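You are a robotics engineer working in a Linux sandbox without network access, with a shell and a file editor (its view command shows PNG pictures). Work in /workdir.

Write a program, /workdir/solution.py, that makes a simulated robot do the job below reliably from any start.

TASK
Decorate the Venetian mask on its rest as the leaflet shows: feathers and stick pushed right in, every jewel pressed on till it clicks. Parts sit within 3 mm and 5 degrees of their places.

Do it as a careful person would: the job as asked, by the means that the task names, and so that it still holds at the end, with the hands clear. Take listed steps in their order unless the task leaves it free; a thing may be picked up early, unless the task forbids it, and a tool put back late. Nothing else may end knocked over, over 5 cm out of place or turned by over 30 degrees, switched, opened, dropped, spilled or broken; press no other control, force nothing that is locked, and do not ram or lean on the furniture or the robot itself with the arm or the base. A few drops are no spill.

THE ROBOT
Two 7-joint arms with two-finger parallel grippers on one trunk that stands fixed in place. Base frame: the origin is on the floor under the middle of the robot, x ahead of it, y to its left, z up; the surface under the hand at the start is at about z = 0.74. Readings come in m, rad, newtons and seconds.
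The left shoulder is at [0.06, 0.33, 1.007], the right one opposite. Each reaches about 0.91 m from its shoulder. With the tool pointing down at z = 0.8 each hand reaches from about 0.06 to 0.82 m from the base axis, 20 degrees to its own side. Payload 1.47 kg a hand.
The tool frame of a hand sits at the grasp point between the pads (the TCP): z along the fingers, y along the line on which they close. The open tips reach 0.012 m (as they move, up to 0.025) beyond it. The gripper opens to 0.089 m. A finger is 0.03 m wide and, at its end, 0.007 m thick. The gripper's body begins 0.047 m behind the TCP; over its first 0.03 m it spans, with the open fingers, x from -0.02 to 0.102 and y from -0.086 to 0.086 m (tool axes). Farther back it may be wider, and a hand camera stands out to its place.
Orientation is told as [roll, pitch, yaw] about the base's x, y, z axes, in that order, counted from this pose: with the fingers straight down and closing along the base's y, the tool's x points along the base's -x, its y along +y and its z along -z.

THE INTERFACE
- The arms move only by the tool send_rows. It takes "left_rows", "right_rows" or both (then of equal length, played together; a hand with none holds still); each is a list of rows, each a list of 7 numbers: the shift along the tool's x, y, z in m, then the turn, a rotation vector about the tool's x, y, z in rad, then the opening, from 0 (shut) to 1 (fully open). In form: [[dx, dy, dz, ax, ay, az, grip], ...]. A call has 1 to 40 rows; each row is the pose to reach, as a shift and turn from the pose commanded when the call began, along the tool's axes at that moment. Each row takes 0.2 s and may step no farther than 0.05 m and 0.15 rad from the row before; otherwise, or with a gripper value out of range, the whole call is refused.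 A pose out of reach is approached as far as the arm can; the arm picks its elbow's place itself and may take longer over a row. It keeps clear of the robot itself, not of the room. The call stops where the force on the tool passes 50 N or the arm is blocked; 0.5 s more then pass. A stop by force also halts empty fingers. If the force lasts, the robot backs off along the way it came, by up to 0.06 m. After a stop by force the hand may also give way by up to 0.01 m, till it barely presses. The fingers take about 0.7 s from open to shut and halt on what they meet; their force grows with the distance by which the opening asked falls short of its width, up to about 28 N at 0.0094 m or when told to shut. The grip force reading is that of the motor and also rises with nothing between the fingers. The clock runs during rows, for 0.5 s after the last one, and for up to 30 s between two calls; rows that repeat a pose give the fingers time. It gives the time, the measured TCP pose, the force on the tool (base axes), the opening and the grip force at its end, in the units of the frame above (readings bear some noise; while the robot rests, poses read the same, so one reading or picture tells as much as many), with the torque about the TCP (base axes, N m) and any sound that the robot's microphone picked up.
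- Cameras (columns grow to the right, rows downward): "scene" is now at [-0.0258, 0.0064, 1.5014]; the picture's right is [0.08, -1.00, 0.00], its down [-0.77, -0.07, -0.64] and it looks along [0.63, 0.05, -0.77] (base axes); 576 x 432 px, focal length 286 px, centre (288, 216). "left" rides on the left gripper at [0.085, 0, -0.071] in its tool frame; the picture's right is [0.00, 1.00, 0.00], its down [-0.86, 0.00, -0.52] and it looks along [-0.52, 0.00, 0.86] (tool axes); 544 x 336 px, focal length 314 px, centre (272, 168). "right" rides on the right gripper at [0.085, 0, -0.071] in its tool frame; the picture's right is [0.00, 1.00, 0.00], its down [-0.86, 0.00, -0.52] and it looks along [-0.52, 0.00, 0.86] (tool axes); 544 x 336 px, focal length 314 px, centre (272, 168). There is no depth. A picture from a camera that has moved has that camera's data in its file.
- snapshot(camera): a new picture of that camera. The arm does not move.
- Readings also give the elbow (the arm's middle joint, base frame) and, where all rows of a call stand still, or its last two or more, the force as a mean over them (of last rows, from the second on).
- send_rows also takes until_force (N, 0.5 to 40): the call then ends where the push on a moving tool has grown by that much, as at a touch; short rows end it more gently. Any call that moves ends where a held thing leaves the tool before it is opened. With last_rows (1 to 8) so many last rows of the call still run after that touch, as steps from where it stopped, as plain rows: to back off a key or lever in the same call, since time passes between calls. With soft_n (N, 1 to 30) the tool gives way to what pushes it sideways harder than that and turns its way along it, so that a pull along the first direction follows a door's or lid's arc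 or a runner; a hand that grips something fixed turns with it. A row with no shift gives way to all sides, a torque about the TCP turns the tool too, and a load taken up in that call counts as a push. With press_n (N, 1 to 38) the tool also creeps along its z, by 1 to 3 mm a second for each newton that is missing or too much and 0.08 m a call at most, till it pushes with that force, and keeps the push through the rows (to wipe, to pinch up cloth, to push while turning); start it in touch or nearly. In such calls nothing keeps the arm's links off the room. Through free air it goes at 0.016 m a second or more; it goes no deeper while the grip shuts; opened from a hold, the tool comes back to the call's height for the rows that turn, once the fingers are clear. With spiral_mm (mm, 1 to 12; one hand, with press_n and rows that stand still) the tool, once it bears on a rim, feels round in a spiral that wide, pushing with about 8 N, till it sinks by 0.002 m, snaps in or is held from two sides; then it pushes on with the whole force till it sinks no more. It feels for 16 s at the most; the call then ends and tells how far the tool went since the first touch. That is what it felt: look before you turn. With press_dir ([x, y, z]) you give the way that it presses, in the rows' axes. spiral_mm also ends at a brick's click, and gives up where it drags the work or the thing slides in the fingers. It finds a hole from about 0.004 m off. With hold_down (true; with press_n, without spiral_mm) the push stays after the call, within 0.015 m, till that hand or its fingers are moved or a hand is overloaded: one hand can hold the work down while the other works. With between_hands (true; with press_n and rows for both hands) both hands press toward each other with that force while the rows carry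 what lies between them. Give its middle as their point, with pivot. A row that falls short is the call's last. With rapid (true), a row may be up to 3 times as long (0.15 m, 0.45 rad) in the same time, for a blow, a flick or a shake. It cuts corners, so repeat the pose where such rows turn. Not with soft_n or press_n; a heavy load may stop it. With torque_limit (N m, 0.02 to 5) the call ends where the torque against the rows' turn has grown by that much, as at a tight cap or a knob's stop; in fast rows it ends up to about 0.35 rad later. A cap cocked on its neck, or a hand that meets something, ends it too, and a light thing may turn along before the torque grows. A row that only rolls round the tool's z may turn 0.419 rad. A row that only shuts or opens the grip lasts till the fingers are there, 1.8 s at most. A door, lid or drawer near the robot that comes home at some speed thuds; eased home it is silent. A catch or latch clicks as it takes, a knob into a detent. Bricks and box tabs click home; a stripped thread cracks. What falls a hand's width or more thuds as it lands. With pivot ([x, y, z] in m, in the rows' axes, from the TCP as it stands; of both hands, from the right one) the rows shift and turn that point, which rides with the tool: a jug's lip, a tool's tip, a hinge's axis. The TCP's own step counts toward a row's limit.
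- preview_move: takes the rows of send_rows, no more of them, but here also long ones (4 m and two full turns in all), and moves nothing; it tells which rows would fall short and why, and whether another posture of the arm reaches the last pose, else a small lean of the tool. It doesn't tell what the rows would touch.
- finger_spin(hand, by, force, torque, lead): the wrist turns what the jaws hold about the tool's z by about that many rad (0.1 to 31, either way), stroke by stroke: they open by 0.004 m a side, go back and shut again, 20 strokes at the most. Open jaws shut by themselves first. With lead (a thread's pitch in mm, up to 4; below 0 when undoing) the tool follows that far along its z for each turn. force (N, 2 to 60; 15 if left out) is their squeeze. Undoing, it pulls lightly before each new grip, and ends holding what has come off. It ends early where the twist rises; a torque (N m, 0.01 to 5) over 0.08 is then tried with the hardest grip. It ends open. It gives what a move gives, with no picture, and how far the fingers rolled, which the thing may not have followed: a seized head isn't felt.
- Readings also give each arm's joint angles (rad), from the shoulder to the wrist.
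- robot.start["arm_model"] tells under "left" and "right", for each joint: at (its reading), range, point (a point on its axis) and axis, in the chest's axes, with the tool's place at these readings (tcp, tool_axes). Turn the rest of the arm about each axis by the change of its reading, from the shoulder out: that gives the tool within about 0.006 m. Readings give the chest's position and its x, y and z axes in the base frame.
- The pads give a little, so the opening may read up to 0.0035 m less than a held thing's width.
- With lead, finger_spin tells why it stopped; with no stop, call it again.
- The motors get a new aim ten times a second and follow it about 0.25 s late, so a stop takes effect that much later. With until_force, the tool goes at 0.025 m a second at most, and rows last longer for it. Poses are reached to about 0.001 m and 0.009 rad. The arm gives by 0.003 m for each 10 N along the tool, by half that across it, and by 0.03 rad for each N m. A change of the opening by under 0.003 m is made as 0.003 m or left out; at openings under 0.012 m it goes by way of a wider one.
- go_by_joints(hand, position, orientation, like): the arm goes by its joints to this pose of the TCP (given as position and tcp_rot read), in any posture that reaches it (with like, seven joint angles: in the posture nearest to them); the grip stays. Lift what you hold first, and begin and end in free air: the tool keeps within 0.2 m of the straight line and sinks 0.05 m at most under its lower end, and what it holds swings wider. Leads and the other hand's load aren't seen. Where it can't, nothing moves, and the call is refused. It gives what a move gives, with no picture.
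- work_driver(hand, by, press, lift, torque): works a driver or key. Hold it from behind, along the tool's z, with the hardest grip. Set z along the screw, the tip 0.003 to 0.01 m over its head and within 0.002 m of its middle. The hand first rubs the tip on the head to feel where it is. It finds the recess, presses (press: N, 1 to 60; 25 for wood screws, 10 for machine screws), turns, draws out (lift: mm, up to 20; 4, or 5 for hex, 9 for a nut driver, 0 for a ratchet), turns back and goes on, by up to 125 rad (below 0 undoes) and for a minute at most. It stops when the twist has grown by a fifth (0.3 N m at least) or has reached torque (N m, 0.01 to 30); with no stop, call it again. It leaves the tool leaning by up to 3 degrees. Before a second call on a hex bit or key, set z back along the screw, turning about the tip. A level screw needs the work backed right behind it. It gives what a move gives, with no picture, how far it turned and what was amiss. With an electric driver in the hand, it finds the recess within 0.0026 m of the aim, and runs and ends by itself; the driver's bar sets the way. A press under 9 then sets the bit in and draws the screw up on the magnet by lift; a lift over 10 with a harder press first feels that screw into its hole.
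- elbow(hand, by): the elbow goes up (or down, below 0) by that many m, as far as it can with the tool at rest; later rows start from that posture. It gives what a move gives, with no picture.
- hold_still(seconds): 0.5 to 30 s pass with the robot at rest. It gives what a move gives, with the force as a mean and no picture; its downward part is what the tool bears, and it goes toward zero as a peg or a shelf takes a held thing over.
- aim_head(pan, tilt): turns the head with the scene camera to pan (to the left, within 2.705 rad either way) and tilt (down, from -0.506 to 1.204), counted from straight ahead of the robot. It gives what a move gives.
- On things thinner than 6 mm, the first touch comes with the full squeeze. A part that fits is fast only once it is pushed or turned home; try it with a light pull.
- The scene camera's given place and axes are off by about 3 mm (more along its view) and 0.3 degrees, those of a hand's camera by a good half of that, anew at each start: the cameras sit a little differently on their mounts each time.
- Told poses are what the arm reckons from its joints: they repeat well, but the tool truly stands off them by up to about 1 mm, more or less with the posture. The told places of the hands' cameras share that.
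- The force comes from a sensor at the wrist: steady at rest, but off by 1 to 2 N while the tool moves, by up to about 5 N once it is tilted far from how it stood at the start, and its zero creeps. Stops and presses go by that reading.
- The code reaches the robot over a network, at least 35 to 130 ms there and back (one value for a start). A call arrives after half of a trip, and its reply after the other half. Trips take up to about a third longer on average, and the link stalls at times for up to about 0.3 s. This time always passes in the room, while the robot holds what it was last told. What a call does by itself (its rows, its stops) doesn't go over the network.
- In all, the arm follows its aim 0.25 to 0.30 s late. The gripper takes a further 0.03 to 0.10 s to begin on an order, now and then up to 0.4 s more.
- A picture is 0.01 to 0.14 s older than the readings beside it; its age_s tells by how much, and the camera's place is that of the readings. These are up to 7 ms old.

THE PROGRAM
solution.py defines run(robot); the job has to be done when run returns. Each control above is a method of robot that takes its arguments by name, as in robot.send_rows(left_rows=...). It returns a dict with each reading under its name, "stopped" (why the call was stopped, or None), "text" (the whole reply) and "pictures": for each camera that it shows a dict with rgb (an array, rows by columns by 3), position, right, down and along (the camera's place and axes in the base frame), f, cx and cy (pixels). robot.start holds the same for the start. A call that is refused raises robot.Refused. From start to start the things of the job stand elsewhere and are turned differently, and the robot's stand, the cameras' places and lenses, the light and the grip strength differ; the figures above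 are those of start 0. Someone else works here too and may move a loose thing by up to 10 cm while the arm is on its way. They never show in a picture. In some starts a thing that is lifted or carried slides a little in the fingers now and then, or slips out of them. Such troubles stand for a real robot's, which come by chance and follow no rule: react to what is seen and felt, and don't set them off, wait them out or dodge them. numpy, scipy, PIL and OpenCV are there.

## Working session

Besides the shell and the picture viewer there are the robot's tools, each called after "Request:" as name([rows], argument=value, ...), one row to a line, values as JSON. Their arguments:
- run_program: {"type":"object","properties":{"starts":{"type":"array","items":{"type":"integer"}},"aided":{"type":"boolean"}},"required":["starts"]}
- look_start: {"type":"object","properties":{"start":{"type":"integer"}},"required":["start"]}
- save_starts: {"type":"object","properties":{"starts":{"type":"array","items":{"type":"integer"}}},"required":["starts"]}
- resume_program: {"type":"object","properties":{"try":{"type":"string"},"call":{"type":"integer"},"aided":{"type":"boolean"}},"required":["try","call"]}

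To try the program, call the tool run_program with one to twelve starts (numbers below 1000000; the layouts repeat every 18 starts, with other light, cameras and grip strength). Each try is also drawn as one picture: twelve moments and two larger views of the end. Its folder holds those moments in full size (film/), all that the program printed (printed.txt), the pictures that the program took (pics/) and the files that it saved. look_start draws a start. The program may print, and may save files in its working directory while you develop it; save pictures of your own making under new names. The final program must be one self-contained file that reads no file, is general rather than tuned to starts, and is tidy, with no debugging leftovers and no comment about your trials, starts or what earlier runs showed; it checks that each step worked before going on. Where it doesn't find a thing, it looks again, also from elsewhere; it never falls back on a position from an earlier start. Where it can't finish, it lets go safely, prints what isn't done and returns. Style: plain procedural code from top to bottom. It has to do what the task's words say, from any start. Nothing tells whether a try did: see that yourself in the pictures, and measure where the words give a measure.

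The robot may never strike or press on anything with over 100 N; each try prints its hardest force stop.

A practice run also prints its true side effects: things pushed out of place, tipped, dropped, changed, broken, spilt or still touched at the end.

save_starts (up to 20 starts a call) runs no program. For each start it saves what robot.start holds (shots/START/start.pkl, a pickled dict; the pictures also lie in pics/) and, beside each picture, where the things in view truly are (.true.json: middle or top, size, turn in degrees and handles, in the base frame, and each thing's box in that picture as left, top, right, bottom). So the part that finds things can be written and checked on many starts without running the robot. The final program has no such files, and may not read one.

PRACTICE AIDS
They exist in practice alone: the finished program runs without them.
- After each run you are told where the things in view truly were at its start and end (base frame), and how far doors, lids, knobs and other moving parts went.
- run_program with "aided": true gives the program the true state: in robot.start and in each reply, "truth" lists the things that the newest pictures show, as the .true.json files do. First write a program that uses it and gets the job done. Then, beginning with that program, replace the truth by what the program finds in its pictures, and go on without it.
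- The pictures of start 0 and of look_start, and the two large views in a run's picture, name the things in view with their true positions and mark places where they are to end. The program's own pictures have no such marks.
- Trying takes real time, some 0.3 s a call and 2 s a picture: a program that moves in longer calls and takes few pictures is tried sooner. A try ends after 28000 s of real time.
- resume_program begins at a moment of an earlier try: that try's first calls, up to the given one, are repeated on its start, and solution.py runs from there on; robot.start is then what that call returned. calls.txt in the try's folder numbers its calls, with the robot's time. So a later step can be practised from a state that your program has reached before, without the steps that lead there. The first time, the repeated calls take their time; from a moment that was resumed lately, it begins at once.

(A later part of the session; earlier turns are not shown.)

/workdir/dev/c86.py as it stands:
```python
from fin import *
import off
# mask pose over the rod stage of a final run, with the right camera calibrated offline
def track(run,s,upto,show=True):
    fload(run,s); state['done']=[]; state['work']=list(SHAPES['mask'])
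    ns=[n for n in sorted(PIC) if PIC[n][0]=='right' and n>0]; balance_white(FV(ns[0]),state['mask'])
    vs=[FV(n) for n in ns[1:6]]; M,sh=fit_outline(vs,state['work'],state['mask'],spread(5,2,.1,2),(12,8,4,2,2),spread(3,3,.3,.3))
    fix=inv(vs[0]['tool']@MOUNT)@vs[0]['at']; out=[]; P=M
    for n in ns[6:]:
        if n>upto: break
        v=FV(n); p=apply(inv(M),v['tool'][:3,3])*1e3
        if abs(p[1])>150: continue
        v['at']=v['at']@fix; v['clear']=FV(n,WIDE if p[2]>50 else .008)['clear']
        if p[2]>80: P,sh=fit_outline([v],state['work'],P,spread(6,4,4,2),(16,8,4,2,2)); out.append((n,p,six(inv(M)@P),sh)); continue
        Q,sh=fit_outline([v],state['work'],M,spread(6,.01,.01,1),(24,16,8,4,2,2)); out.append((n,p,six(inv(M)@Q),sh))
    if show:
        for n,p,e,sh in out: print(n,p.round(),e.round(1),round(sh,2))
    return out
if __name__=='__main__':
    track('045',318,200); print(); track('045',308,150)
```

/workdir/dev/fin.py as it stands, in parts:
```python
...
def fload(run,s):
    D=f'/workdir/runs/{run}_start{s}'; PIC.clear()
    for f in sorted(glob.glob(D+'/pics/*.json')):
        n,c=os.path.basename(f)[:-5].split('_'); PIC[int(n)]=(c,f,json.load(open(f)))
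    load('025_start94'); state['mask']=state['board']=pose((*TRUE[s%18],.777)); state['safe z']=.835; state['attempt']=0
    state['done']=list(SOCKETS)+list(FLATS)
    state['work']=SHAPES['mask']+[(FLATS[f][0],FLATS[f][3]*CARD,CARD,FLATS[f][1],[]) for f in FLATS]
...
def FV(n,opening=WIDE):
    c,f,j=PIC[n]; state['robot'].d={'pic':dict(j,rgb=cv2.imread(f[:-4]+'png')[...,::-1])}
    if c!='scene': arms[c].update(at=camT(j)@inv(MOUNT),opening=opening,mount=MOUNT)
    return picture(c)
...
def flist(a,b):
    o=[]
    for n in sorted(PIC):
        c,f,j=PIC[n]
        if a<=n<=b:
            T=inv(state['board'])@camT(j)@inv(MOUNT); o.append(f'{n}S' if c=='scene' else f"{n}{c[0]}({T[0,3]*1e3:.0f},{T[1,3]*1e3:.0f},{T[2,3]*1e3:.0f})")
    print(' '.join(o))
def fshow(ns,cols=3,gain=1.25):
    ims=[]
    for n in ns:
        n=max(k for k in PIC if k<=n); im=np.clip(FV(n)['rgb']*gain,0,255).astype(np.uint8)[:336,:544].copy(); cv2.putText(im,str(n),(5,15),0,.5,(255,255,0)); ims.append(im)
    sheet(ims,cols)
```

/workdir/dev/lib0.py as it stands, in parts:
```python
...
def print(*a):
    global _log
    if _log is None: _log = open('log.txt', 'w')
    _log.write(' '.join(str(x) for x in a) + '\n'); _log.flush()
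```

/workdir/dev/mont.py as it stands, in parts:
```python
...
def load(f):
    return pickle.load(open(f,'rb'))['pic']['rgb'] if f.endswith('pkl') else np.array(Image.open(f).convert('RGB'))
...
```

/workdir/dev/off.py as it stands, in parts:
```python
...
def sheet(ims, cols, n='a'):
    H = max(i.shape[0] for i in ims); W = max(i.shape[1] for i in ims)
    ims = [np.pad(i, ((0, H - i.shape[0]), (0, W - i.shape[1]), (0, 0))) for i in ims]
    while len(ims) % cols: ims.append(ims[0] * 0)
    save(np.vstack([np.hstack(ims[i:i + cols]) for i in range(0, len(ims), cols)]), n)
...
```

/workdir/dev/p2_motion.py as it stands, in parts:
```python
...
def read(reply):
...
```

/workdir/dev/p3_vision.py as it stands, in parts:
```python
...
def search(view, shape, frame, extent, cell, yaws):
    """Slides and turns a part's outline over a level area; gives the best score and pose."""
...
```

```bash
cd /workdir/dev; cat > /tmp/a.py <<'E'
import sys; sys.path.insert(0,'/workdir/dev')
from fin import *
fload('045',318); flist(0,200); fshow([88,95,104,110,139,145],3)
E
python3 /tmp/a.py; python3 c86.py | head -60
```

```text
0S 5S 8l(2,4,94) 10l(-1,0,94) 13l(-1,-44,95) 15l(-1,46,94) 18l(-1,0,94) 22l(18,1,59) 31r(-2,1,95) 33r(-5,-0,95) 36r(-5,45,95) 38r(-4,-44,94) 41r(-4,1,94) 43r(15,1,60) 52r(84,-268,201) 54r(171,-240,72) 57r(127,-240,37) 67r(85,71,34) 74r(68,58,59) 77r(118,-296,72) 79r(73,-298,37) 89r(106,1,33) 95r(106,2,33) 104r(80,1,58) 106r(63,-240,72) 108r(18,-240,37) 118r(82,-67,34) 125r(63,-55,58) 127r(-102,-286,66) 130r(-146,-283,30) 139r(-108,-136,22) 145r(-110,-135,23) 154S 156r(6,7,114) 159S 161r(6,7,114) 164S 166r(6,8,114) 168r(69,4,203) 172l(65,114,66) 174l(-7,173,163) 177r(-10,-167,161) 180r(-102,-284,65) 182r(-146,-284,29) 191r(-104,-129,21) 195r(-102,-130,22)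 199r(-103,-130,22)
67 [88. 70. 34.] [ 0.1 -0.2 -0.  -0.  -0.   0. ] 0.89
74 [70. 57. 58.] [-0.4 -0.7 -0.  -0.   0.  -0. ] 0.95
89 [109.  -1.  32.] [-0.1 -0.7  0.   0.  -0.   0. ] 0.91
95 [108.   0.  33.] [ 1.1 -0.   0.   0.  -0.  -0.2] 0.92
104 [82. -1. 58.] [-4.6 -0.8  0.  -0.  -0.   0.5] 0.66
118 [ 84. -68.  34.] [-5.3 -2.   0.  -0.   0.   1.3] 0.74
125 [ 65. -56.  58.] [-5.5 -1.2  0.  -0.  -0.   0.7] 0.71
139 [-106. -137.   22.] [-7.4 -1.1  0.  -0.   0.   1. ] 0.64
145 [-108. -136.   22.] [1.1 3.9 0.  0.  0.  0.2] 0.7
156 [  8.   6. 114.] [ 2.7  3.   2.3 -0.3  2.5 -0.4] 0.97
161 [  8.   6. 114.] [ 2.7  2.8  2.3 -0.4  2.5 -0.4] 0.97
166 [  8.   7. 114.] [ 2.7  2.9  2.5 -0.3  2.5 -0.4] 0.97
168 [ 71.   3. 202.] [ 2.8  3.   2.4 -0.4  2.5 -0.4] 0.97
191 [-102. -130.   21.] [ 1.1  2.5  0.  -0.   0.   0.5] 0.62
195 [-100. -131.   22.] [ 1.1  2.2  0.  -0.   0.   0.4] 0.61
199 [-101. -131.   22.] [ 1.4  2.3  0.  -0.   0.   0.5] 0.64

69 [88. 69. 32.] [-0.2  0.  -0.  -0.   0.  -0. ] 0.89
76 [71. 56. 57.] [-0.6 -0.8 -0.  -0.   0.  -0.1] 0.96
91 [109.  -0.  32.] [-0.8 -0.5 -0.   0.   0.  -0.1] 0.93
99 [86. -0. 57.] [-1.  -0.3 -0.   0.   0.  -0.1] 0.96
113 [ 88. -69.  31.] [-0.8 -0.5 -0.   0.   0.  -0.1] 0.88
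122 [ 70. -57.  57.] [-0.6  0.3 -0.   0.   0.  -0. ] 0.94
138 [-103. -134.   20.] [-0.5  0.4 -0.   0.  -0.  -0.1] 0.8
145 [ -81. -118.   57.] [ 0.1  1.1 -0.   0.  -0.   0.3] 0.95
```

View /workdir/pics/a.png

```text
The path /workdir/pics/a.png does not exist. Please provide a valid path.
```

```bash
cd /workdir/dev; ls -la /workdir/pics | head; grep -n "def sheet" -A8 off.py
```

```text
total 8012
drwxr-xr-x 2 agent agent    4096 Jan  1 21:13 .
drwxr-xr-x 7 agent agent    4096 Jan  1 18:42 ..
-rw-r--r-- 1 agent agent  544190 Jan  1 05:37 b.png
-rw-r--r-- 1 agent agent 2938951 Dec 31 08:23 m0.png
-rw-r--r-- 1 agent agent  980425 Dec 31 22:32 m1.png
-rw-r--r-- 1 agent agent 1630738 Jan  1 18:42 v1.png
-rw-r--r-- 1 agent agent  811994 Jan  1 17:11 v2.png
-rw-r--r-- 1 agent agent 1277526 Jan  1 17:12 v3.png
23:def sheet(ims, cols, n='a'):
24-    H = max(i.shape[0] for i in ims); W = max(i.shape[1] for i in ims)
25-    ims = [np.pad(i, ((0, H - i.shape[0]), (0, W - i.shape[1]), (0, 0))) for i in ims]
26-    while len(ims) % cols: ims.append(ims[0] * 0)
27-    save(np.vstack([np.hstack(ims[i:i + cols]) for i in range(0, len(ims), cols)]), n)
28-def draw(v, shape, T, sc=1, im=None):
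29-    if im is None: im = cv2.resize(np.clip(v['rgb'] * (.6 + .4 * v['clear'][..., None]) + 40 * (1 - v['clear'][..., None]), 0, 255).astype(np.uint8), None, fx=sc, fy=sc, interpolation=cv2.INTER_CUBIC)
30-    r = match_edges(v, shape, T, 2); e = misfit(v, T, r)
31-    for p, ee, s in zip(project(v, apply(T, r[:, :3])), e, r[:, 7]):
```

```bash
cd /workdir/dev; cat off.py; cat v0.py; df -h /workdir | tail -1
```

```text
# offline harness: loads the solution's parts and replays saved pictures: load(run dir); V(call number)
import glob, pickle, time, os, sys
from PIL import Image
for _f in sorted(glob.glob('/workdir/dev/p[0-9]_*.py')): exec(compile(open(_f).read(), _f, 'exec'))
np.set_printoptions(precision=2, suppress=True, linewidth=170)
class Fake:
    def snapshot(s, camera): return {'pictures': {camera: s.d['pic']}}
META = {}
def load(D):
    D = glob.glob(f'/workdir/runs/{D}')[0] if D[0] != '/' else D
    META.clear(); META.update({k: v for k, v in pickle.load(open(D + '/meta.pk', 'rb')).items() if isinstance(k, int)})
    r = Fake(); r.D = D; r.start = META[min(META)]; begin(r); return META
def V(n):
    d = META[n]; r = state['robot']; d['pic']['rgb'] = cv2.imread(f'{r.D}/v{n:03d}.png')[..., ::-1]; r.d = d
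    for h in arms: arms[h]['offset'] = d['offsets'][h]
    read(d); state['gains'][d['cam']] = d['gains']; state.update({k: d[k] for k in ('mask', 'board', 'done')})
    state['work'] = SHAPES['mask'] + [(FLATS[f][0], FLATS[f][3] * CARD, CARD, FLATS[f][1], []) for f in d['done'] if f in FLATS]
    if d['cam'] != 'scene': arms[d['cam']]['mount'] = d['mount']
    v = picture(d['cam']); v['d'] = d; return v
def save(a, n='a'):
    Image.fromarray(np.clip(a, 0, 255).astype(np.uint8)).save(f'/workdir/pics/{n}.png')
for _f in glob.glob('/workdir/pics/a.png'): os.remove(_f)
def sheet(ims, cols, n='a'):
    H = max(i.shape[0] for i in ims); W = max(i.shape[1] for i in ims)
    ims = [np.pad(i, ((0, H - i.shape[0]), (0, W - i.shape[1]), (0, 0))) for i in ims]
    while len(ims) % cols: ims.append(ims[0] * 0)
    save(np.vstack([np.hstack(ims[i:i + cols]) for i in range(0, len(ims), cols)]), n)
def draw(v, shape, T, sc=1, im=None):
    if im is None: im = cv2.resize(np.clip(v['rgb'] * (.6 + .4 * v['clear'][..., None]) + 40 * (1 - v['clear'][..., None]), 0, 255).astype(np.uint8), None, fx=sc, fy=sc, interpolation=cv2.INTER_CUBIC)
    r = match_edges(v, shape, T, 2); e = misfit(v, T, r)
    for p, ee, s in zip(project(v, apply(T, r[:, :3])), e, r[:, 7]):
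        cv2.circle(im, tuple(np.int32(np.round((p + .5) * sc - .5))), 1 if sc > 1 else 0, (0, 255, 0) if abs(ee) < 1.2 and s > .3 else (255, 0, 0), -1)
    return im
def jdraw(vs, c, T, gain=1.3):
    o = []
    for v in vs:
        p = jewel_patch(v, T[:3, 3]); im = cv2.resize(np.clip(sample(v['rgb'], p['pixels']) * gain, 0, 255).astype(np.uint8), None, fx=2.5, fy=2.5, interpolation=cv2.INTER_CUBIC)
        for sh in draw_jewel(p, c, T):
            cv2.drawContours(im, cv2.findContours(np.uint8(cv2.resize(np.float32(sh), None, fx=2.5, fy=2.5) > .5), cv2.RETR_LIST, 1)[0], -1, (255, 0, 255), 1)
        o.append(im)
    return np.hstack(o)
def six(T): u = untwist(T); return np.r_[u[:3] * 1e3, u[3:] / DEG]
TRUE = {0:(.477,.13),1:(.427,-.07),2:(.527,-.02),3:(.527,-.07),4:(.477,.08),5:(.577,.03),6:(.527,.03),7:(.577,.03),8:(.527,.03),9:(.477,.08),10:(.577,-.07),11:(.527,-.07),12:(.527,-.02),13:(.477,.08),14:(.477,.08),15:(.477,-.02),16:(.427,-.07),17:(.527,.03)}
import numpy as np, cv2, pickle, glob
from PIL import Image
from scipy.spatial.transform import Rotation as Rot
from scipy.optimize import least_squares
from scipy import ndimage as ndi
R0 = np.diag([-1.0, 1.0, -1.0])
def rpy(r=0, p=0, y=0): return Rot.from_euler('xyz', [r, p, y]).as_matrix() @ R0
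def mk(p, d=None, cam=None):
    R = np.array([p['right'], p['down'], p['along']]).T
    u, _, vt = np.linalg.svd(R)
    v = dict(rgb=p['rgb'], R=u @ vt, p=np.array(p['position']), f=p['f'], c=np.array([p['cx'], p['cy']]) - 0.5, d=d, cam=cam)
    if d is not None and str(cam) + '_position' in d:
        v['tp'] = np.array(d[cam + '_position']); v['tR'] = rpy(*d[cam + '_tcp_rot'])
    return v
def load(f):
    d = pickle.load(open(f, 'rb')); v = mk(d['pic'], d, d['cam']); v['name'] = f.split('/')[-1]; return v
def proj(v, P):
    q = (np.asarray(P) - v['p']) @ v['R']
    return q[..., :2] / q[..., 2:] * v['f'] + v['c']
def back(v, uv, z):
    uv = np.asarray(uv, float)
    d = np.concatenate([(uv - v['c']) / v['f'], np.ones(uv.shape[:-1] + (1,))], -1) @ v['R'].T
    return v['p'] + d * ((z - v['p'][2]) / d[..., 2:])
def ortho(v, c, hx, hy, res):
    # rows: x descending, cols: y descending (as the robot sees it)
    X, Y = np.meshgrid(c[0] - np.arange(-round(hx/res), round(hx/res) + 1) * res, c[1] - np.arange(-round(hy/res), round(hy/res) + 1) * res, indexing='ij')
    uv = proj(v, np.stack([X, Y, X * 0 + c[2]], -1)).astype(np.float32)
    return cv2.remap(v['rgb'], uv[..., 0], uv[..., 1], cv2.INTER_CUBIC)
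def save(a, n='a'): Image.fromarray(np.clip(a,0,255).astype(np.uint8)).save(f'/workdir/pics/{n}.png')
np.set_printoptions(precision=2,suppress=True,linewidth=170)
_a=0.5434
RC=np.array([[0,1,0],[-np.cos(_a),0,-np.sin(_a)],[-np.sin(_a),0,np.cos(_a)]]).T; CAM=np.array([0.085,0,-0.071])
def resample(C, step, closed=True):
    if closed: C=np.vstack([C,C[:1]])
    s=np.r_[0,np.cumsum(np.linalg.norm(np.diff(C,axis=0),axis=1))]
    t=np.linspace(0,s[-1],int(s[-1]/step),endpoint=False)
    return np.stack([np.interp(t,s,C[:,k]) for k in range(C.shape[1])],1)
def edges(v, img, P, T, L):
    """offset (px) along the image normal to the strongest falling edge; T = tangents, outside to the right of travel seen from above"""
    u=proj(v,P); t=proj(v,P+T*1e-4)-u; t/=np.linalg.norm(t,axis=1,keepdims=True)
    N=np.cross(T,[0,0,1.]); n=np.stack([t[:,1],-t[:,0]],1); n*=np.sign(((proj(v,P+N*1e-4)-u)*n).sum(1))[:,None]
    s=np.arange(-L-1,L+1.01,0.25)
    q=u[:,None]+n[:,None]*s[None,:,None]
    pr=sum(ndi.map_coordinates(img,[q[...,1]+k*t[:,None,1],q[...,0]+k*t[:,None,0]],order=3,mode='nearest') for k in (-1,0,1))/3
    g=-ndi.gaussian_filter1d(pr,2.4,axis=1,order=1)*4
    k=g[:,4:-4].argmax(1)+4; i=np.arange(len(u)); a,b,c=g[i,k-1],g[i,k],g[i,k+1]
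    off=s[k]+0.25*np.clip((a-c)/(2*(a-2*b+c)-1e-9),-1,1)
    ok=(u[:,0]>4)&(u[:,0]<539)&(u[:,1]>4)&(u[:,1]<331)&(b>=a)&(b>=c)
    ok&=~((u[:,1]>208)&(np.abs(u[:,0]-272)>105))
    return u+n*off[:,None], n, b*ok
/dev/vda        252G  7.0G   75G   9% /
```

```bash
cd /workdir/dev; python3 /tmp/a.py >/dev/null
```

```text
(no output)
```

View /workdir/pics/a.png

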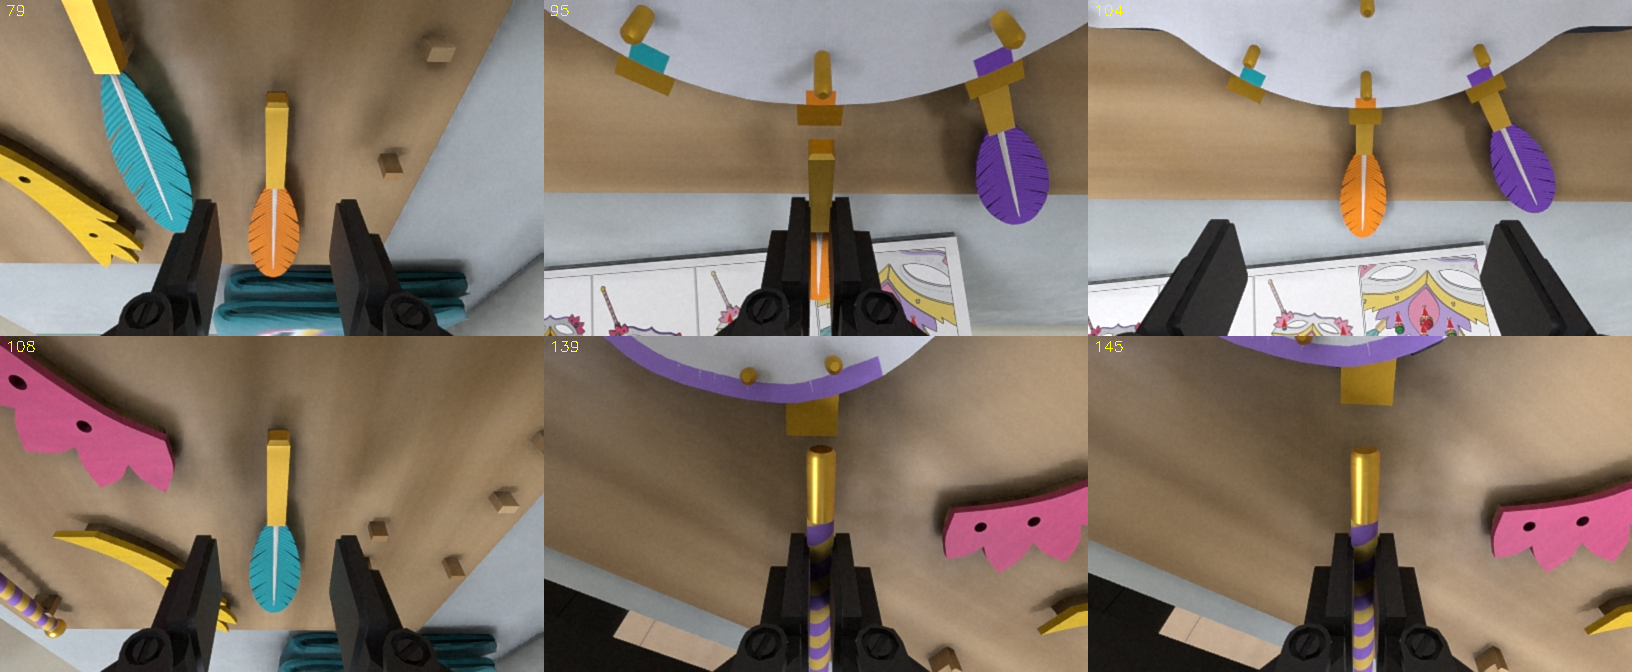

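```bash
cd /workdir; ls start0/pics shots | head -30; python3 - <<'E'
import json,glob
f=glob.glob('/workdir/shots/0/pics/*scene*.true.json') or glob.glob('/workdir/shots/*/pics/*scene*.true.json')
d=json.load(open(f[0])); 
for t in (d if isinstance(d,list) else d.get('things',d)):
    s=json.dumps(t)
    if any(k in s for k in ('mask','rest','board')): print(s[:600])
E
ls runs/045_start318/film runs/046_start318 runs/046_start318/*; ls runs | head -20
```

```text
shots:
0
1
10
11
12
13
14
15
16
17
2
3
4
5
6
7
8
9

start0/pics:
000_left.json
000_left.png
000_right.json
000_right.png
000_scene.json
000_scene.png
{"name": "card mask", "centre": [0.477, 0.13, 0.774], "size": [0.26, 0.147, 0.033], "yaw": -90.0, "tilt": 0, "foot_top_z": [0.758, 0.791], "box": [222, 218, 304, 258]}
{"name": "mask work board", "centre": [0.458, 0.13, 0.758], "size": [0.84, 0.34, 0.037], "yaw": -90.0, "tilt": 0, "foot_top_z": [0.74, 0.777], "box": [106, 198, 408, 311]}
{"name": "mask leaflet", "centre": [0.784, 0.237, 0.873], "size": [0.42, 0.193, 0.265], "yaw": -93.0, "tilt": 0, "foot_top_z": [0.74, 1.005], "box": [179, 100, 304, 198]}
runs/046_start318/calls.txt
runs/046_start318/film.png
runs/046_start318/printed.txt
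runs/046_start318/solution.py

runs/045_start318/film:
00_0s.png
01_2798s.png
02_3119s.png
03_3257s.png
04_3369s.png
05_3458s.png
06_3529s.png
07_3625s.png
08_3661s.png
09_3694s.png
10_3741s.png
11_3773s.png

runs/046_start318:
calls.txt
film
film.png
pics
printed.txt
solution.py

runs/046_start318/film:
00_0s.png
01_21s.png
02_32s.png
03_48s.png
04_65s.png
05_86s.png
06_99s.png
07_126s.png
08_152s.png
09_179s.png
10_200s.png
11_216s.png

runs/046_start318/pics:
142_right.json
142_right.png
143_scene.json
143_scene.png
002_start1
003_start0
004_start0
005_start7
005_start8
006_start8
007_start24
007_start31
007_start32
007_start4
007_start5
007_start7
008_start0
009_start0
010_start0
011_start0
012_start0
013_start0
014_start0
015_start0
```

```bash
cd /workdir/dev; cat > /tmp/a.py <<'E'
import sys; sys.path.insert(0,'/workdir/dev')
from fin import *
fload('045',318)
ims=[]
for n in (33,156,41,43):
    im=np.clip(FV(n)['rgb']*1.3,0,255).astype(np.uint8); im=cv2.resize(im,None,fx=1.6,fy=1.6,interpolation=cv2.INTER_CUBIC); cv2.putText(im,str(n),(5,15),0,.5,(255,255,0)); ims.append(im)
sheet(ims,2)
E
python3 /tmp/a.py
```

```text
(no output)
```

View /workdir/pics/a.png

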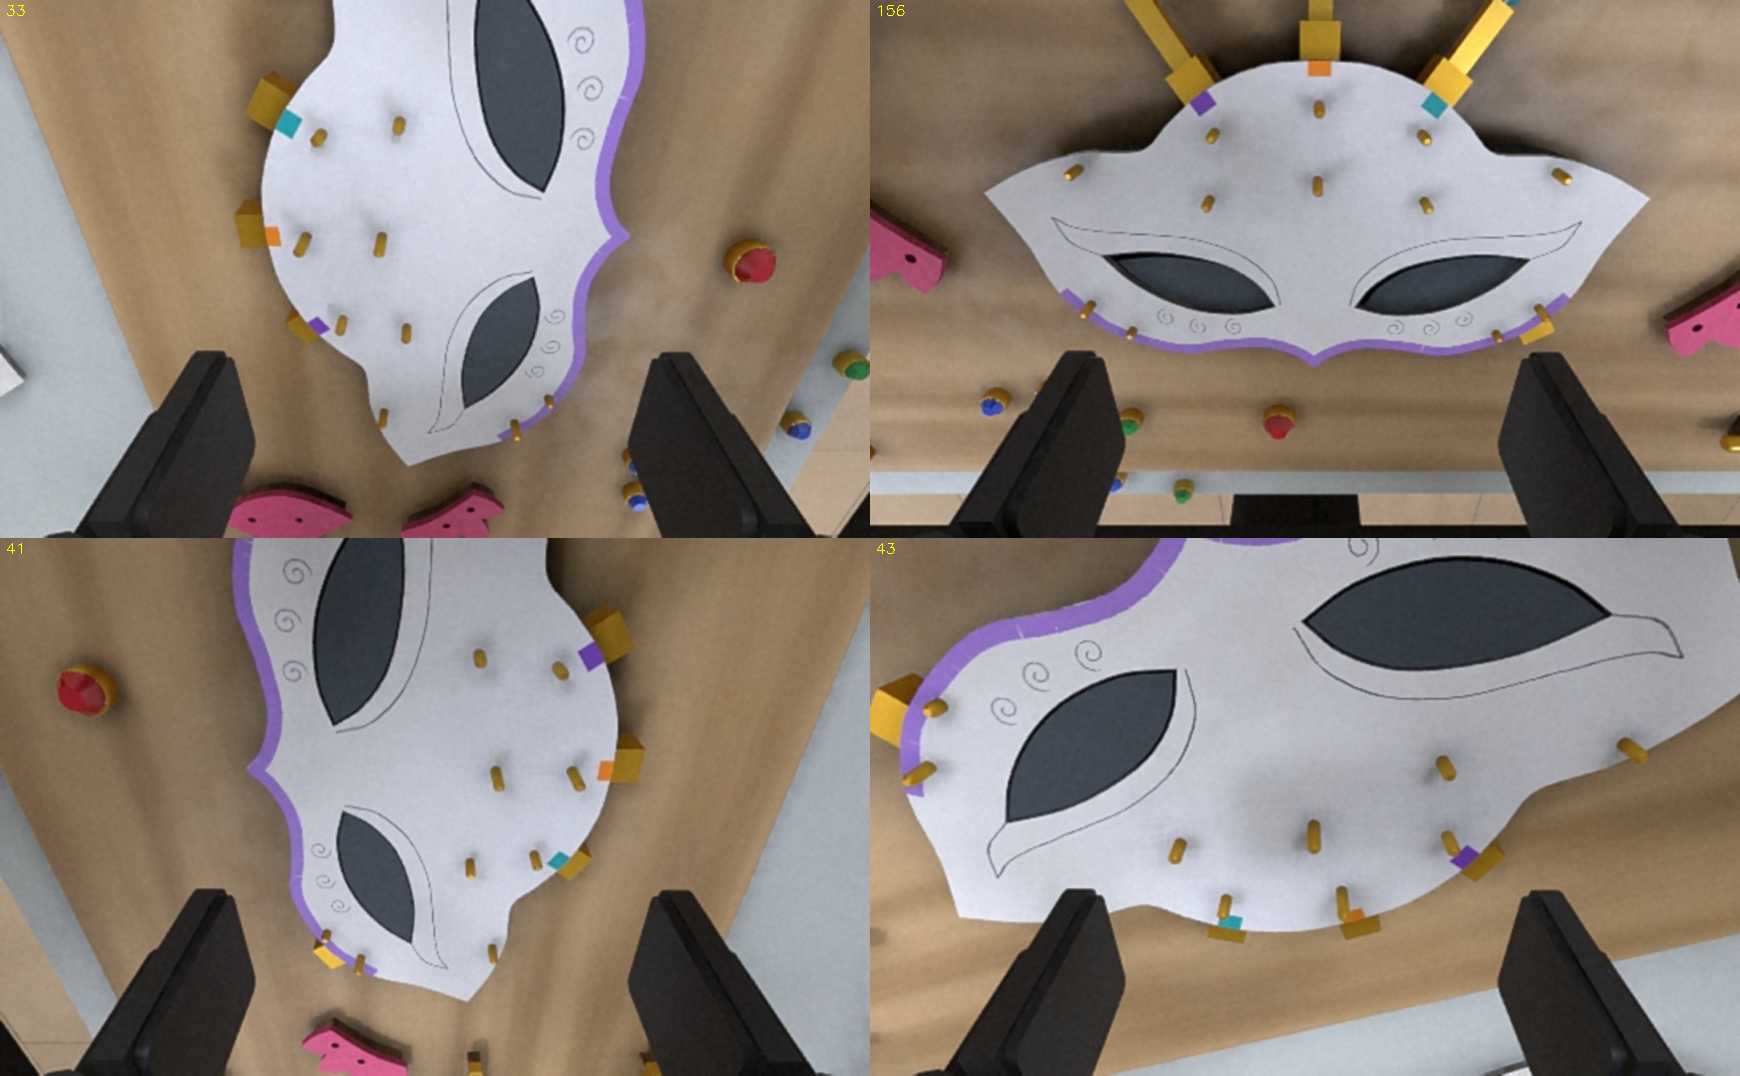

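```bash
cd /workdir/runs; ls */log.txt | wc -l; ls */log.txt | cut -c1-3 | uniq -c | tr '\n' ' '; grep -h -B2 -A3 "mv . 6 " 0[23]*/log.txt | cut -c1-150 | head -150
```

```text
117
      1 006       6 007       1 008       1 009       1 010       1 011       1 012       1 013       1 014       1 015       1 016       1 017       1 018       1 019       1 020       1 021       8 022      12 023      12 024      12 025       2 026      12 027       8 028       8 030       6 031       4 032       1 033       5 034       6 039 [133]       truth purple feather (121.0 89.6 13.1) -56.0 7
[135]     mv r 3 (70.0 56.1 14.1) F (0.5 0.2 -0.4) w 8.0 T
[136]     mv r 6 (70.1 55.8 14.7) F (-0.2 0.2 -0.1) w 8.0 T
[140]   fit purple feather 1 0.81 (40.3 36.0 -11.9 0.1 1.2 34.1)
[140]   fit work 1 0.95 (-0.4 -1.4 0.0 0.0 -0.0 -0.1)
[140]   CHECK purple feather (1.4 0.7 0.0 0.1 -0.8 0.4)
--
[96]       truth card mask (0.6 -0.8 -3.1) -90.0 0
[98]     mv r 3 (89.7 -0.3 13.7) F (0.4 -0.8 -0.4) w 8.1 T
[99]     mv r 6 (86.3 -1.4 14.8) F (1.5 -0.7 -0.6) w 8.1 T
[103]   fit orange feather 1 0.83 (52.5 -1.0 -12.3 -0.2 1.0 -0.0)
[103]   fit work 1 0.98 (-0.0 -0.8 -0.0 0.0 0.0 -0.1)
[103]   CHECK orange feather (1.7 -0.1 0.0 -0.2 -1.0 0.0)
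--
[257]       truth teal feather (124.1 -92.8 13.2) -124.0 7
[259]     mv r 3 (69.6 -55.6 13.9) F (1.7 0.2 1.1) w 7.9 T
[260]     mv r 6 (69.4 -55.7 13.9) F (1.1 -1.5 1.7) w 7.9 T
[264]   fit teal feather 1 0.81 (39.2 -36.2 -11.5 0.1 1.5 -33.0)
[264]   fit work 1 0.66 (-1.6 0.3 -0.0 0.0 0.0 0.6)
[264]   CHECK teal feather (0.9 0.2 -0.0 0.1 -0.5 0.2)
--
[132]       truth orange feather (147.2 -0.4 13.2) -90.0 7
[134]     mv r 3 (87.4 -0.1 14.4) F (-0.1 -0.2 0.3) w 8.1 T
[135]     mv r 6 (86.1 -0.2 14.7) F (0.6 0.0 0.4) w 8.1 T
[139]   fit orange feather 1 0.83 (52.4 -0.2 -12.1 -0.3 1.1 0.2)
[139]   fit work 1 0.98 (-0.2 -0.1 -0.0 -0.0 0.0 0.1)
[139]   CHECK orange feather (1.8 -0.0 0.0 -0.3 -0.9 0.1)
--
[150]       truth teal feather (120.2 -90.4 13.2) -124.0 7
[152]     mv r 3 (70.7 -57.3 13.9) F (0.6 -0.6 -0.1) w 8.1 T
[153]     mv r 6 (70.4 -57.3 14.0) F (0.4 -0.8 0.1) w 8.1 T
[157]   fit teal feather 1 0.81 (40.8 -37.4 -12.1 -0.1 1.1 -33.8)
[157]   fit work 1 0.95 (-0.1 0.3 -0.0 0.0 0.0 0.1)
[157]   CHECK teal feather (1.7 -0.5 0.0 -0.1 -0.9 -0.1)
--
[92]       truth card mask (-0.3 -0.6 -3.6) -90.0 0
[94]     mv r 3 (89.8 -1.4 14.2) F (0.1 -0.3 -0.9) w 8.1 T
[95]     mv r 6 (87.9 -1.7 14.1) F (0.9 0.0 -0.4) w 8.1 T
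[99]   fit orange feather 1 0.84 (52.4 -1.2 -12.4 -0.4 0.9 0.1)
[99]   fit work 1 0.98 (-0.2 -1.0 -0.0 -0.0 0.0 -0.1)
[99]   CHECK orange feather (1.8 0.0 0.0 -0.4 -1.1 0.1)
--
[110]       truth card mask (-0.3 -0.6 -3.6) -90.0 0
[112]     mv r 3 (69.9 -58.1 14.0) F (0.6 -0.7 -0.3) w 8.1 T
[113]     mv r 6 (69.8 -58.2 14.1) F (1.3 -0.3 -1.0) w 8.1 T
[117]   fit teal feather 1 0.81 (40.6 -38.4 -12.3 0.1 1.0 -34.1)
[117]   fit work 1 0.96 (-0.3 -1.0 -0.0 -0.0 -0.0 -0.1)
[117]   CHECK teal feather (1.5 -0.5 0.0 0.1 -1.0 -0.3)
--
[75]       truth card mask (-0.2 0.9 -2.9) -90.0 0
[77]     mv r 3 (70.2 57.6 13.8) F (0.7 -0.4 -0.1) w 8.1 T
[78]     mv r 6 (70.1 57.2 14.1) F (0.5 -0.2 0.2) w 8.1 T
[82]   fit purple feather 1 0.80 (41.3 36.4 -12.4 0.4 0.9 35.5)
[82]   fit work 1 0.94 (-0.0 -1.3 -0.0 -0.0 0.0 0.1)
[82]   CHECK purple feather (2.0 2.1 0.0 0.4 -1.1 1.7)
--
[165]       truth orange feather (147.8 -0.1 12.1) -90.0 7
[167]     mv r 3 (88.5 -1.4 14.4) F (0.5 0.4 -0.2) w 8.1 T
[168]     mv r 6 (86.8 -1.4 14.7) F (1.0 0.4 -0.4) w 8.1 T
[172]   fit orange feather 1 0.83 (52.3 -1.4 -12.3 0.5 0.9 0.2)
[172]   fit work 1 0.98 (-0.4 -1.3 -0.0 -0.0 0.0 0.1)
[172]   CHECK orange feather (1.9 -0.2 -0.0 0.5 -1.1 0.0)
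--
[183]       truth teal feather (120.8 -91.1 12.1) -124.0 7
[185]     mv r 3 (71.0 -58.0 13.2) F (0.9 0.7 -0.5) w 8.1 T
[186]     mv r 6 (70.8 -58.0 13.4) F (0.9 0.2 0.0) w 8.1 T
[190]   fit teal feather 1 0.81 (40.6 -38.7 -12.4 -0.3 0.9 -33.2)
[190]   fit work 1 0.95 (-0.7 -0.9 -0.0 -0.0 0.0 0.3)
[190]   CHECK teal feather (2.0 -0.1 0.0 -0.3 -1.1 0.2)
--
[94]       truth card mask (0.3 -0.5 -3.1) -90.0 0
[96]     mv r 3 (88.0 -1.5 13.7) F (0.8 0.6 -0.1) w 8.0 T
[97]     mv r 6 (86.3 -1.5 13.6) F (0.9 0.1 0.4) w 8.0 T
[101]   fit orange feather 1 0.80 (52.5 -1.2 -12.5 0.1 0.8 0.2)
[101]   fit work 1 0.97 (-0.3 -1.2 -0.0 -0.0 0.0 0.2)
[101]   CHECK orange feather (2.1 -0.4 0.0 0.1 -1.2 -0.1)
--
[52]       truth card mask (-0.7 -0.0 -3.0) -90.0 0
[54]     mv r 3 (77.5 62.0 13.4) F (0.1 0.4 -0.3) w 8.0 T
[55]     mv r 6 (76.2 60.8 13.6) F (0.1 0.6 -0.5) w 8.0 T
[57]   fit purple feather 1 0.81 (60.0 51.3 4.7 -0.1 -4.4 34.0)
[57]   fit work 1 0.09 (0.4 0.2 -0.0 -0.0 0.0 0.1)
[57]   fit work 1 0.86 (1.3 0.9 -0.0 -0.0 0.0 0.1)
--
[57]       truth card mask (0.3 1.0 -2.0) -90.0 0
[59]     mv r 3 (73.3 58.9 13.4) F (0.1 0.3 -0.3) w 8.0 T
[60]     mv r 6 (70.9 56.9 13.7) F (0.3 0.4 -0.2) w 8.0 T
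[64]   fit purple feather 1 0.96 (40.9 36.9 -11.3 0.0 1.7 33.8)
[64]   fit work 1 0.33 (0.5 -0.5 -0.0 -0.0 0.0 -0.1)
[64]   fit work 1 0.96 (-0.7 -1.0 -0.0 -0.0 0.0 -0.1)
--
[76]       truth card mask (-0.7 -1.0 -3.0) -90.0 0
[78]     mv r 3 (87.6 -0.6 14.5) F (0.5 0.1 -0.2) w 8.0 T
[79]     mv r 6 (85.9 -1.1 14.7) F (1.3 0.6 -0.2) w 8.0 T
[83]   fit orange feather 1 0.91 (53.1 -1.2 -11.7 0.0 1.4 -0.0)
[83]   fit work 1 0.97 (-0.5 -1.1 -0.0 -0.0 0.0 -0.0)
[83]   CHECK orange feather (2.8 -0.1 0.0 0.0 -0.6 -0.0)
--
[70]       truth card mask (-0.2 -0.7 -3.2) -90.0 0
[72]     mv r 3 (88.2 -1.1 15.0) F (0.0 0.1 -0.3) w 8.0 T
[73]     mv r 6 (87.2 -1.5 15.1) F (1.0 0.3 -0.3) w 8.0 T
[77]   fit orange feather 1 0.90 (53.0 -1.4 -11.4 -0.0 1.7 0.2)
[77]   fit work 1 0.98 (-0.4 -1.0 0.0 0.0 0.0 0.1)
[77]   CHECK orange feather (2.6 -0.3 0.0 -0.0 -0.3 0.1)
--
[89]       truth card mask (-0.2 -0.7 -3.2) -90.0 0
[91]     mv r 3 (70.4 -58.5 14.1) F (1.1 -0.2 -0.3) w 8.0 T
[92]     mv r 6 (70.3 -58.5 14.4) F (1.2 0.2 -0.6) w 8.0 T
[96]   fit teal feather 1 0.93 (41.3 -38.8 -11.4 0.0 1.7 -33.0)
[96]   fit work 1 0.96 (-0.4 -0.7 0.0 -0.0 0.0 0.1)
[96]   CHECK teal feather (2.6 0.5 0.0 0.0 -0.3 0.6)
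--
[51]       truth card mask (-0.4 -0.4 -3.0) -90.0 0
[53]     mv r 3 (70.9 57.1 13.7) F (0.7 -0.1 -0.3) w 8.0 T
[54]     mv r 6 (70.8 57.1 13.7) F (1.2 0.4 -1.2) w 8.0 T
[58]   fit purple feather 1 0.94 (41.2 37.7 -11.5 0.0 1.6 33.6)
[58]   fit work 1 0.95 (-0.5 -0.1 0.0 0.0 0.0 -0.1)
[58]   CHECK purple feather (2.4 0.1 0.0 0.0 -0.4 -0.1)
--
[70]       truth card mask (-0.4 -0.4 -3.0) -90.0 0
[72]     mv r 3 (88.1 -0.6 13.3) F (0.2 -0.2 0.0) w 8.0 T
[73]     mv r 6 (86.6 -1.1 13.8) F (0.7 -0.3 0.0) w 8.0 T
[77]   fit orange feather 1 0.93 (52.7 -0.6 -11.3 -0.0 1.7 -0.1)
[77]   fit work 1 0.98 (-0.5 -0.1 0.0 0.0 0.0 -0.2)
[77]   CHECK orange feather (2.3 -0.3 0.0 -0.0 -0.3 0.0)
--
[89]       truth card mask (-0.4 -0.4 -3.0) -90.0 0
[91]     mv r 3 (70.9 -57.7 13.7) F (0.3 -0.5 -0.2) w 8.0 T
[92]     mv r 6 (70.7 -57.8 13.8) F (0.3 -0.2 -0.4) w 8.0 T
[96]   fit teal feather 1 0.95 (41.6 -37.6 -11.4 -0.0 1.7 -34.2)
[96]   fit work 1 0.96 (0.0 0.4 0.0 0.0 0.0 -0.1)
[96]   CHECK teal feather (2.4 -0.7 0.0 0.0 -0.3 -0.3)
--
[70]       truth card mask (-0.1 -0.5 -3.0) -90.0 0
[72]     mv r 3 (88.1 -0.4 13.4) F (0.3 -0.1 0.0) w 8.0 T
[73]     mv r 6 (86.7 -1.0 13.9) F (1.1 0.1 -0.4) w 8.0 T
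[77]   fit orange feather 1 0.91 (53.2 -0.7 -11.8 -0.0 1.4 0.0)
[77]   fit work 1 0.97 (-0.4 -0.3 0.0 0.0 -0.0 -0.1)
[77]   CHECK orange feather (2.9 -0.1 -0.0 -0.0 -0.6 0.1)
--
[89]       truth card mask (-0.1 -0.5 -3.0) -90.0 0
[91]     mv r 3 (70.3 -57.4 13.4) F (0.7 -0.2 -0.1) w 8.0 T
[92]     mv r 6 (70.1 -57.3 13.5) F (1.4 -0.2 -0.7) w 8.0 T
[96]   fit teal feather 1 0.94 (41.3 -37.8 -11.5 -0.0 1.6 -34.2)
[96]   fit work 1 0.93 (-0.4 0.4 0.0 0.0 0.0 -0.1)
[96]   CHECK teal feather (2.6 -0.7 0.0 -0.0 -0.4 -0.4)
--
[51]       truth card mask (-0.3 -0.2 -3.1) -90.0 0
[53]     mv r 3 (70.8 57.6 14.4) F (0.6 0.1 -0.2) w 8.0 T
[54]     mv r 6 (70.4 57.4 14.0) F (1.4 0.3 -0.3) w 8.0 T
```

```bash
cd /workdir/dev; cat > c87.py <<'E'
import glob,re,numpy as np
S={'purple':((58.8,49.25),33.75),'orange':((73.8,0),0),'teal':((58.8,-49.25),-33.75),'stick':((-58,-104.7),-147.9)}
rows=[];allr=[]
for f in sorted(glob.glob('/workdir/runs/0[23]*/log.txt')):
    if f.split('/')[3][:3]<'023': continue
    L=open(f).read().split('\n'); name=None; seen=set(); stage=True
    for i,l in enumerate(L):
        m=re.search(r'STEP (\w+)',l)
        if m:
            name=m.group(1)
            if name not in S: stage=False
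        m=re.search(r'mv (.) 3 \((\S+) (\S+) (\S+)\) F \((\S+) (\S+) (\S+)\)',l)
        if m and stage and name in S:
            def dep(m):
                (x,y),a=S[name]; a=np.radians(a); p=np.array([float(m.group(2))-x,float(m.group(3))-y])
                return (50 if name=='stick' else 36)-(p[0]*np.cos(a)+p[1]*np.sin(a)), -p[0]*np.sin(a)+p[1]*np.cos(a), float(m.group(4))
            d=dep(m); n=re.search(r'mv (.) 6 \((\S+) (\S+) (\S+)\)',L[i+1])
            nxt=next((x for x in L[i+1:] if 'CHECK' in x or 'SIGHT' in x or 'PRINT' in x),'')
            allr.append((f.split('/')[3],name,d,dep(n) if n else None,nxt[:70]))
print(len(allr))
for nm in S:
    R=[r for r in allr if r[1]==nm]; d=np.array([r[2][0] for r in R])
    print(nm,len(R),'extra',sum(r[3] is not None for r in R),np.histogram(d,[-9,0,3,6,9,12,15,17,19,20,21,21.5,22,23,24,26,40])[0])
for r in allr:
    if r[2][0]<19.5 or r[2][0]>25.5: print(r[0],r[1],np.round(r[2],1),np.round(r[3],1) if r[3] else '',r[4])
E
python3 c87.py | head -120
```

```text
263
purple 62 extra 28 [ 0  0  0  0  0  1  0  2  0  0  4 22 28  5  0  0]
orange 65 extra 56 [ 0  0  1  0  0  1  1  0  0  1 12 22 24  3  0  0]
teal 68 extra 44 [ 0  3  3  0  0  0  0  0  1  2 11 22 22  4  0  0]
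stick 68 extra 0 [ 0  1  4  0  0  0  0  0  0  0  1  0 33 27  1  1]
023_start54 purple [13.4  0.2 13.4] [15.1 -0.1 13.6] [57]   SIGHT purple feather (-1.4 0.0 0.4 -0.0 2.4 -0.0)
023_start54 purple [18.6 -0.  13.4] [21.7 -0.4 13.7] [64]   CHECK purple feather (2.4 0.4 0.1 0.0 -0.3 0.1)
023_start65 orange [14.9 -1.4 13.1] [22.4 -1.7 13.3] [77]   CHECK orange feather (2.3 0.3 0.0 -0.0 -0.2 0.5)
024_start63 teal [ 4.  -0.7 15.3]  [161]   SIGHT teal feather (-0.2 0.0 1.6 0.0 1.4 0.0)
024_start75 stick [4.9 0.6 6.3]  [233]   SIGHT stick (0.6 -0.1 -0.8 -0.0 -0.5 0.0)
024_start75 stick [5.  1.6 5. ]  [237]   SIGHT stick (0.6 -0.1 -0.8 -0.0 -0.6 0.0)
024_start75 stick [4.9 0.8 7.5]  [241]   SIGHT stick (0.6 -0.1 -0.8 -0.0 -0.6 0.0)
024_start75 stick [4.7 0.7 6.5]  [245]   SIGHT stick (0.6 -0.1 -0.7 -0.0 -0.5 0.0)
024_start75 stick [26.9  3.2  6.3]  [251]   CHECK stick (-0.6 -0.9 0.0 0.1 -0.1 -1.3)
024_start85 teal [ 2.8 -0.9 16.3]  [170]   SIGHT teal feather (-0.0 -0.2 1.8 0.0 1.7 0.1)
025_start99 purple [17.7 -0.1 13.2] [22.  -0.  13.8] [58]   CHECK purple feather (1.2 0.7 0.0 0.0 -0.3 0.5)
027_start110 teal [ 2.7 -0.8 16.2]  [155]   SIGHT teal feather (-0.4 -0.1 1.4 0.0 1.5 0.0)
027_start111 teal [ 3.1 -1.8 16.5]  [141]   SIGHT teal feather (0.2 -0.1 2.0 0.0 1.5 0.0)
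027_start117 orange [15.9 -0.7 13.8] [17.3 -1.1 14.2] [74]   SIGHT orange feather (-1.6 0.1 1.1 -0.0 3.2 -0.0)
027_start118 orange [ 3.6 -0.7 17.7]  [131]   SIGHT orange feather (-0.1 -0.1 1.8 0.0 1.6 0.0)
027_start118 teal [ 3.1 -1.  17.9]  [165]   SIGHT teal feather (-0.1 -0.2 2.0 0.0 1.7 0.1)
027_start123 stick [ 0.3 -0.9 10.3]  [175]   SIGHT stick (0.6 0.1 -0.5 0.0 -0.4 -0.0)
027_start126 teal [ 2.7 -0.3 18.1]  [217]   SIGHT teal feather (-0.5 0.1 1.3 -0.0 1.4 -0.0)
```

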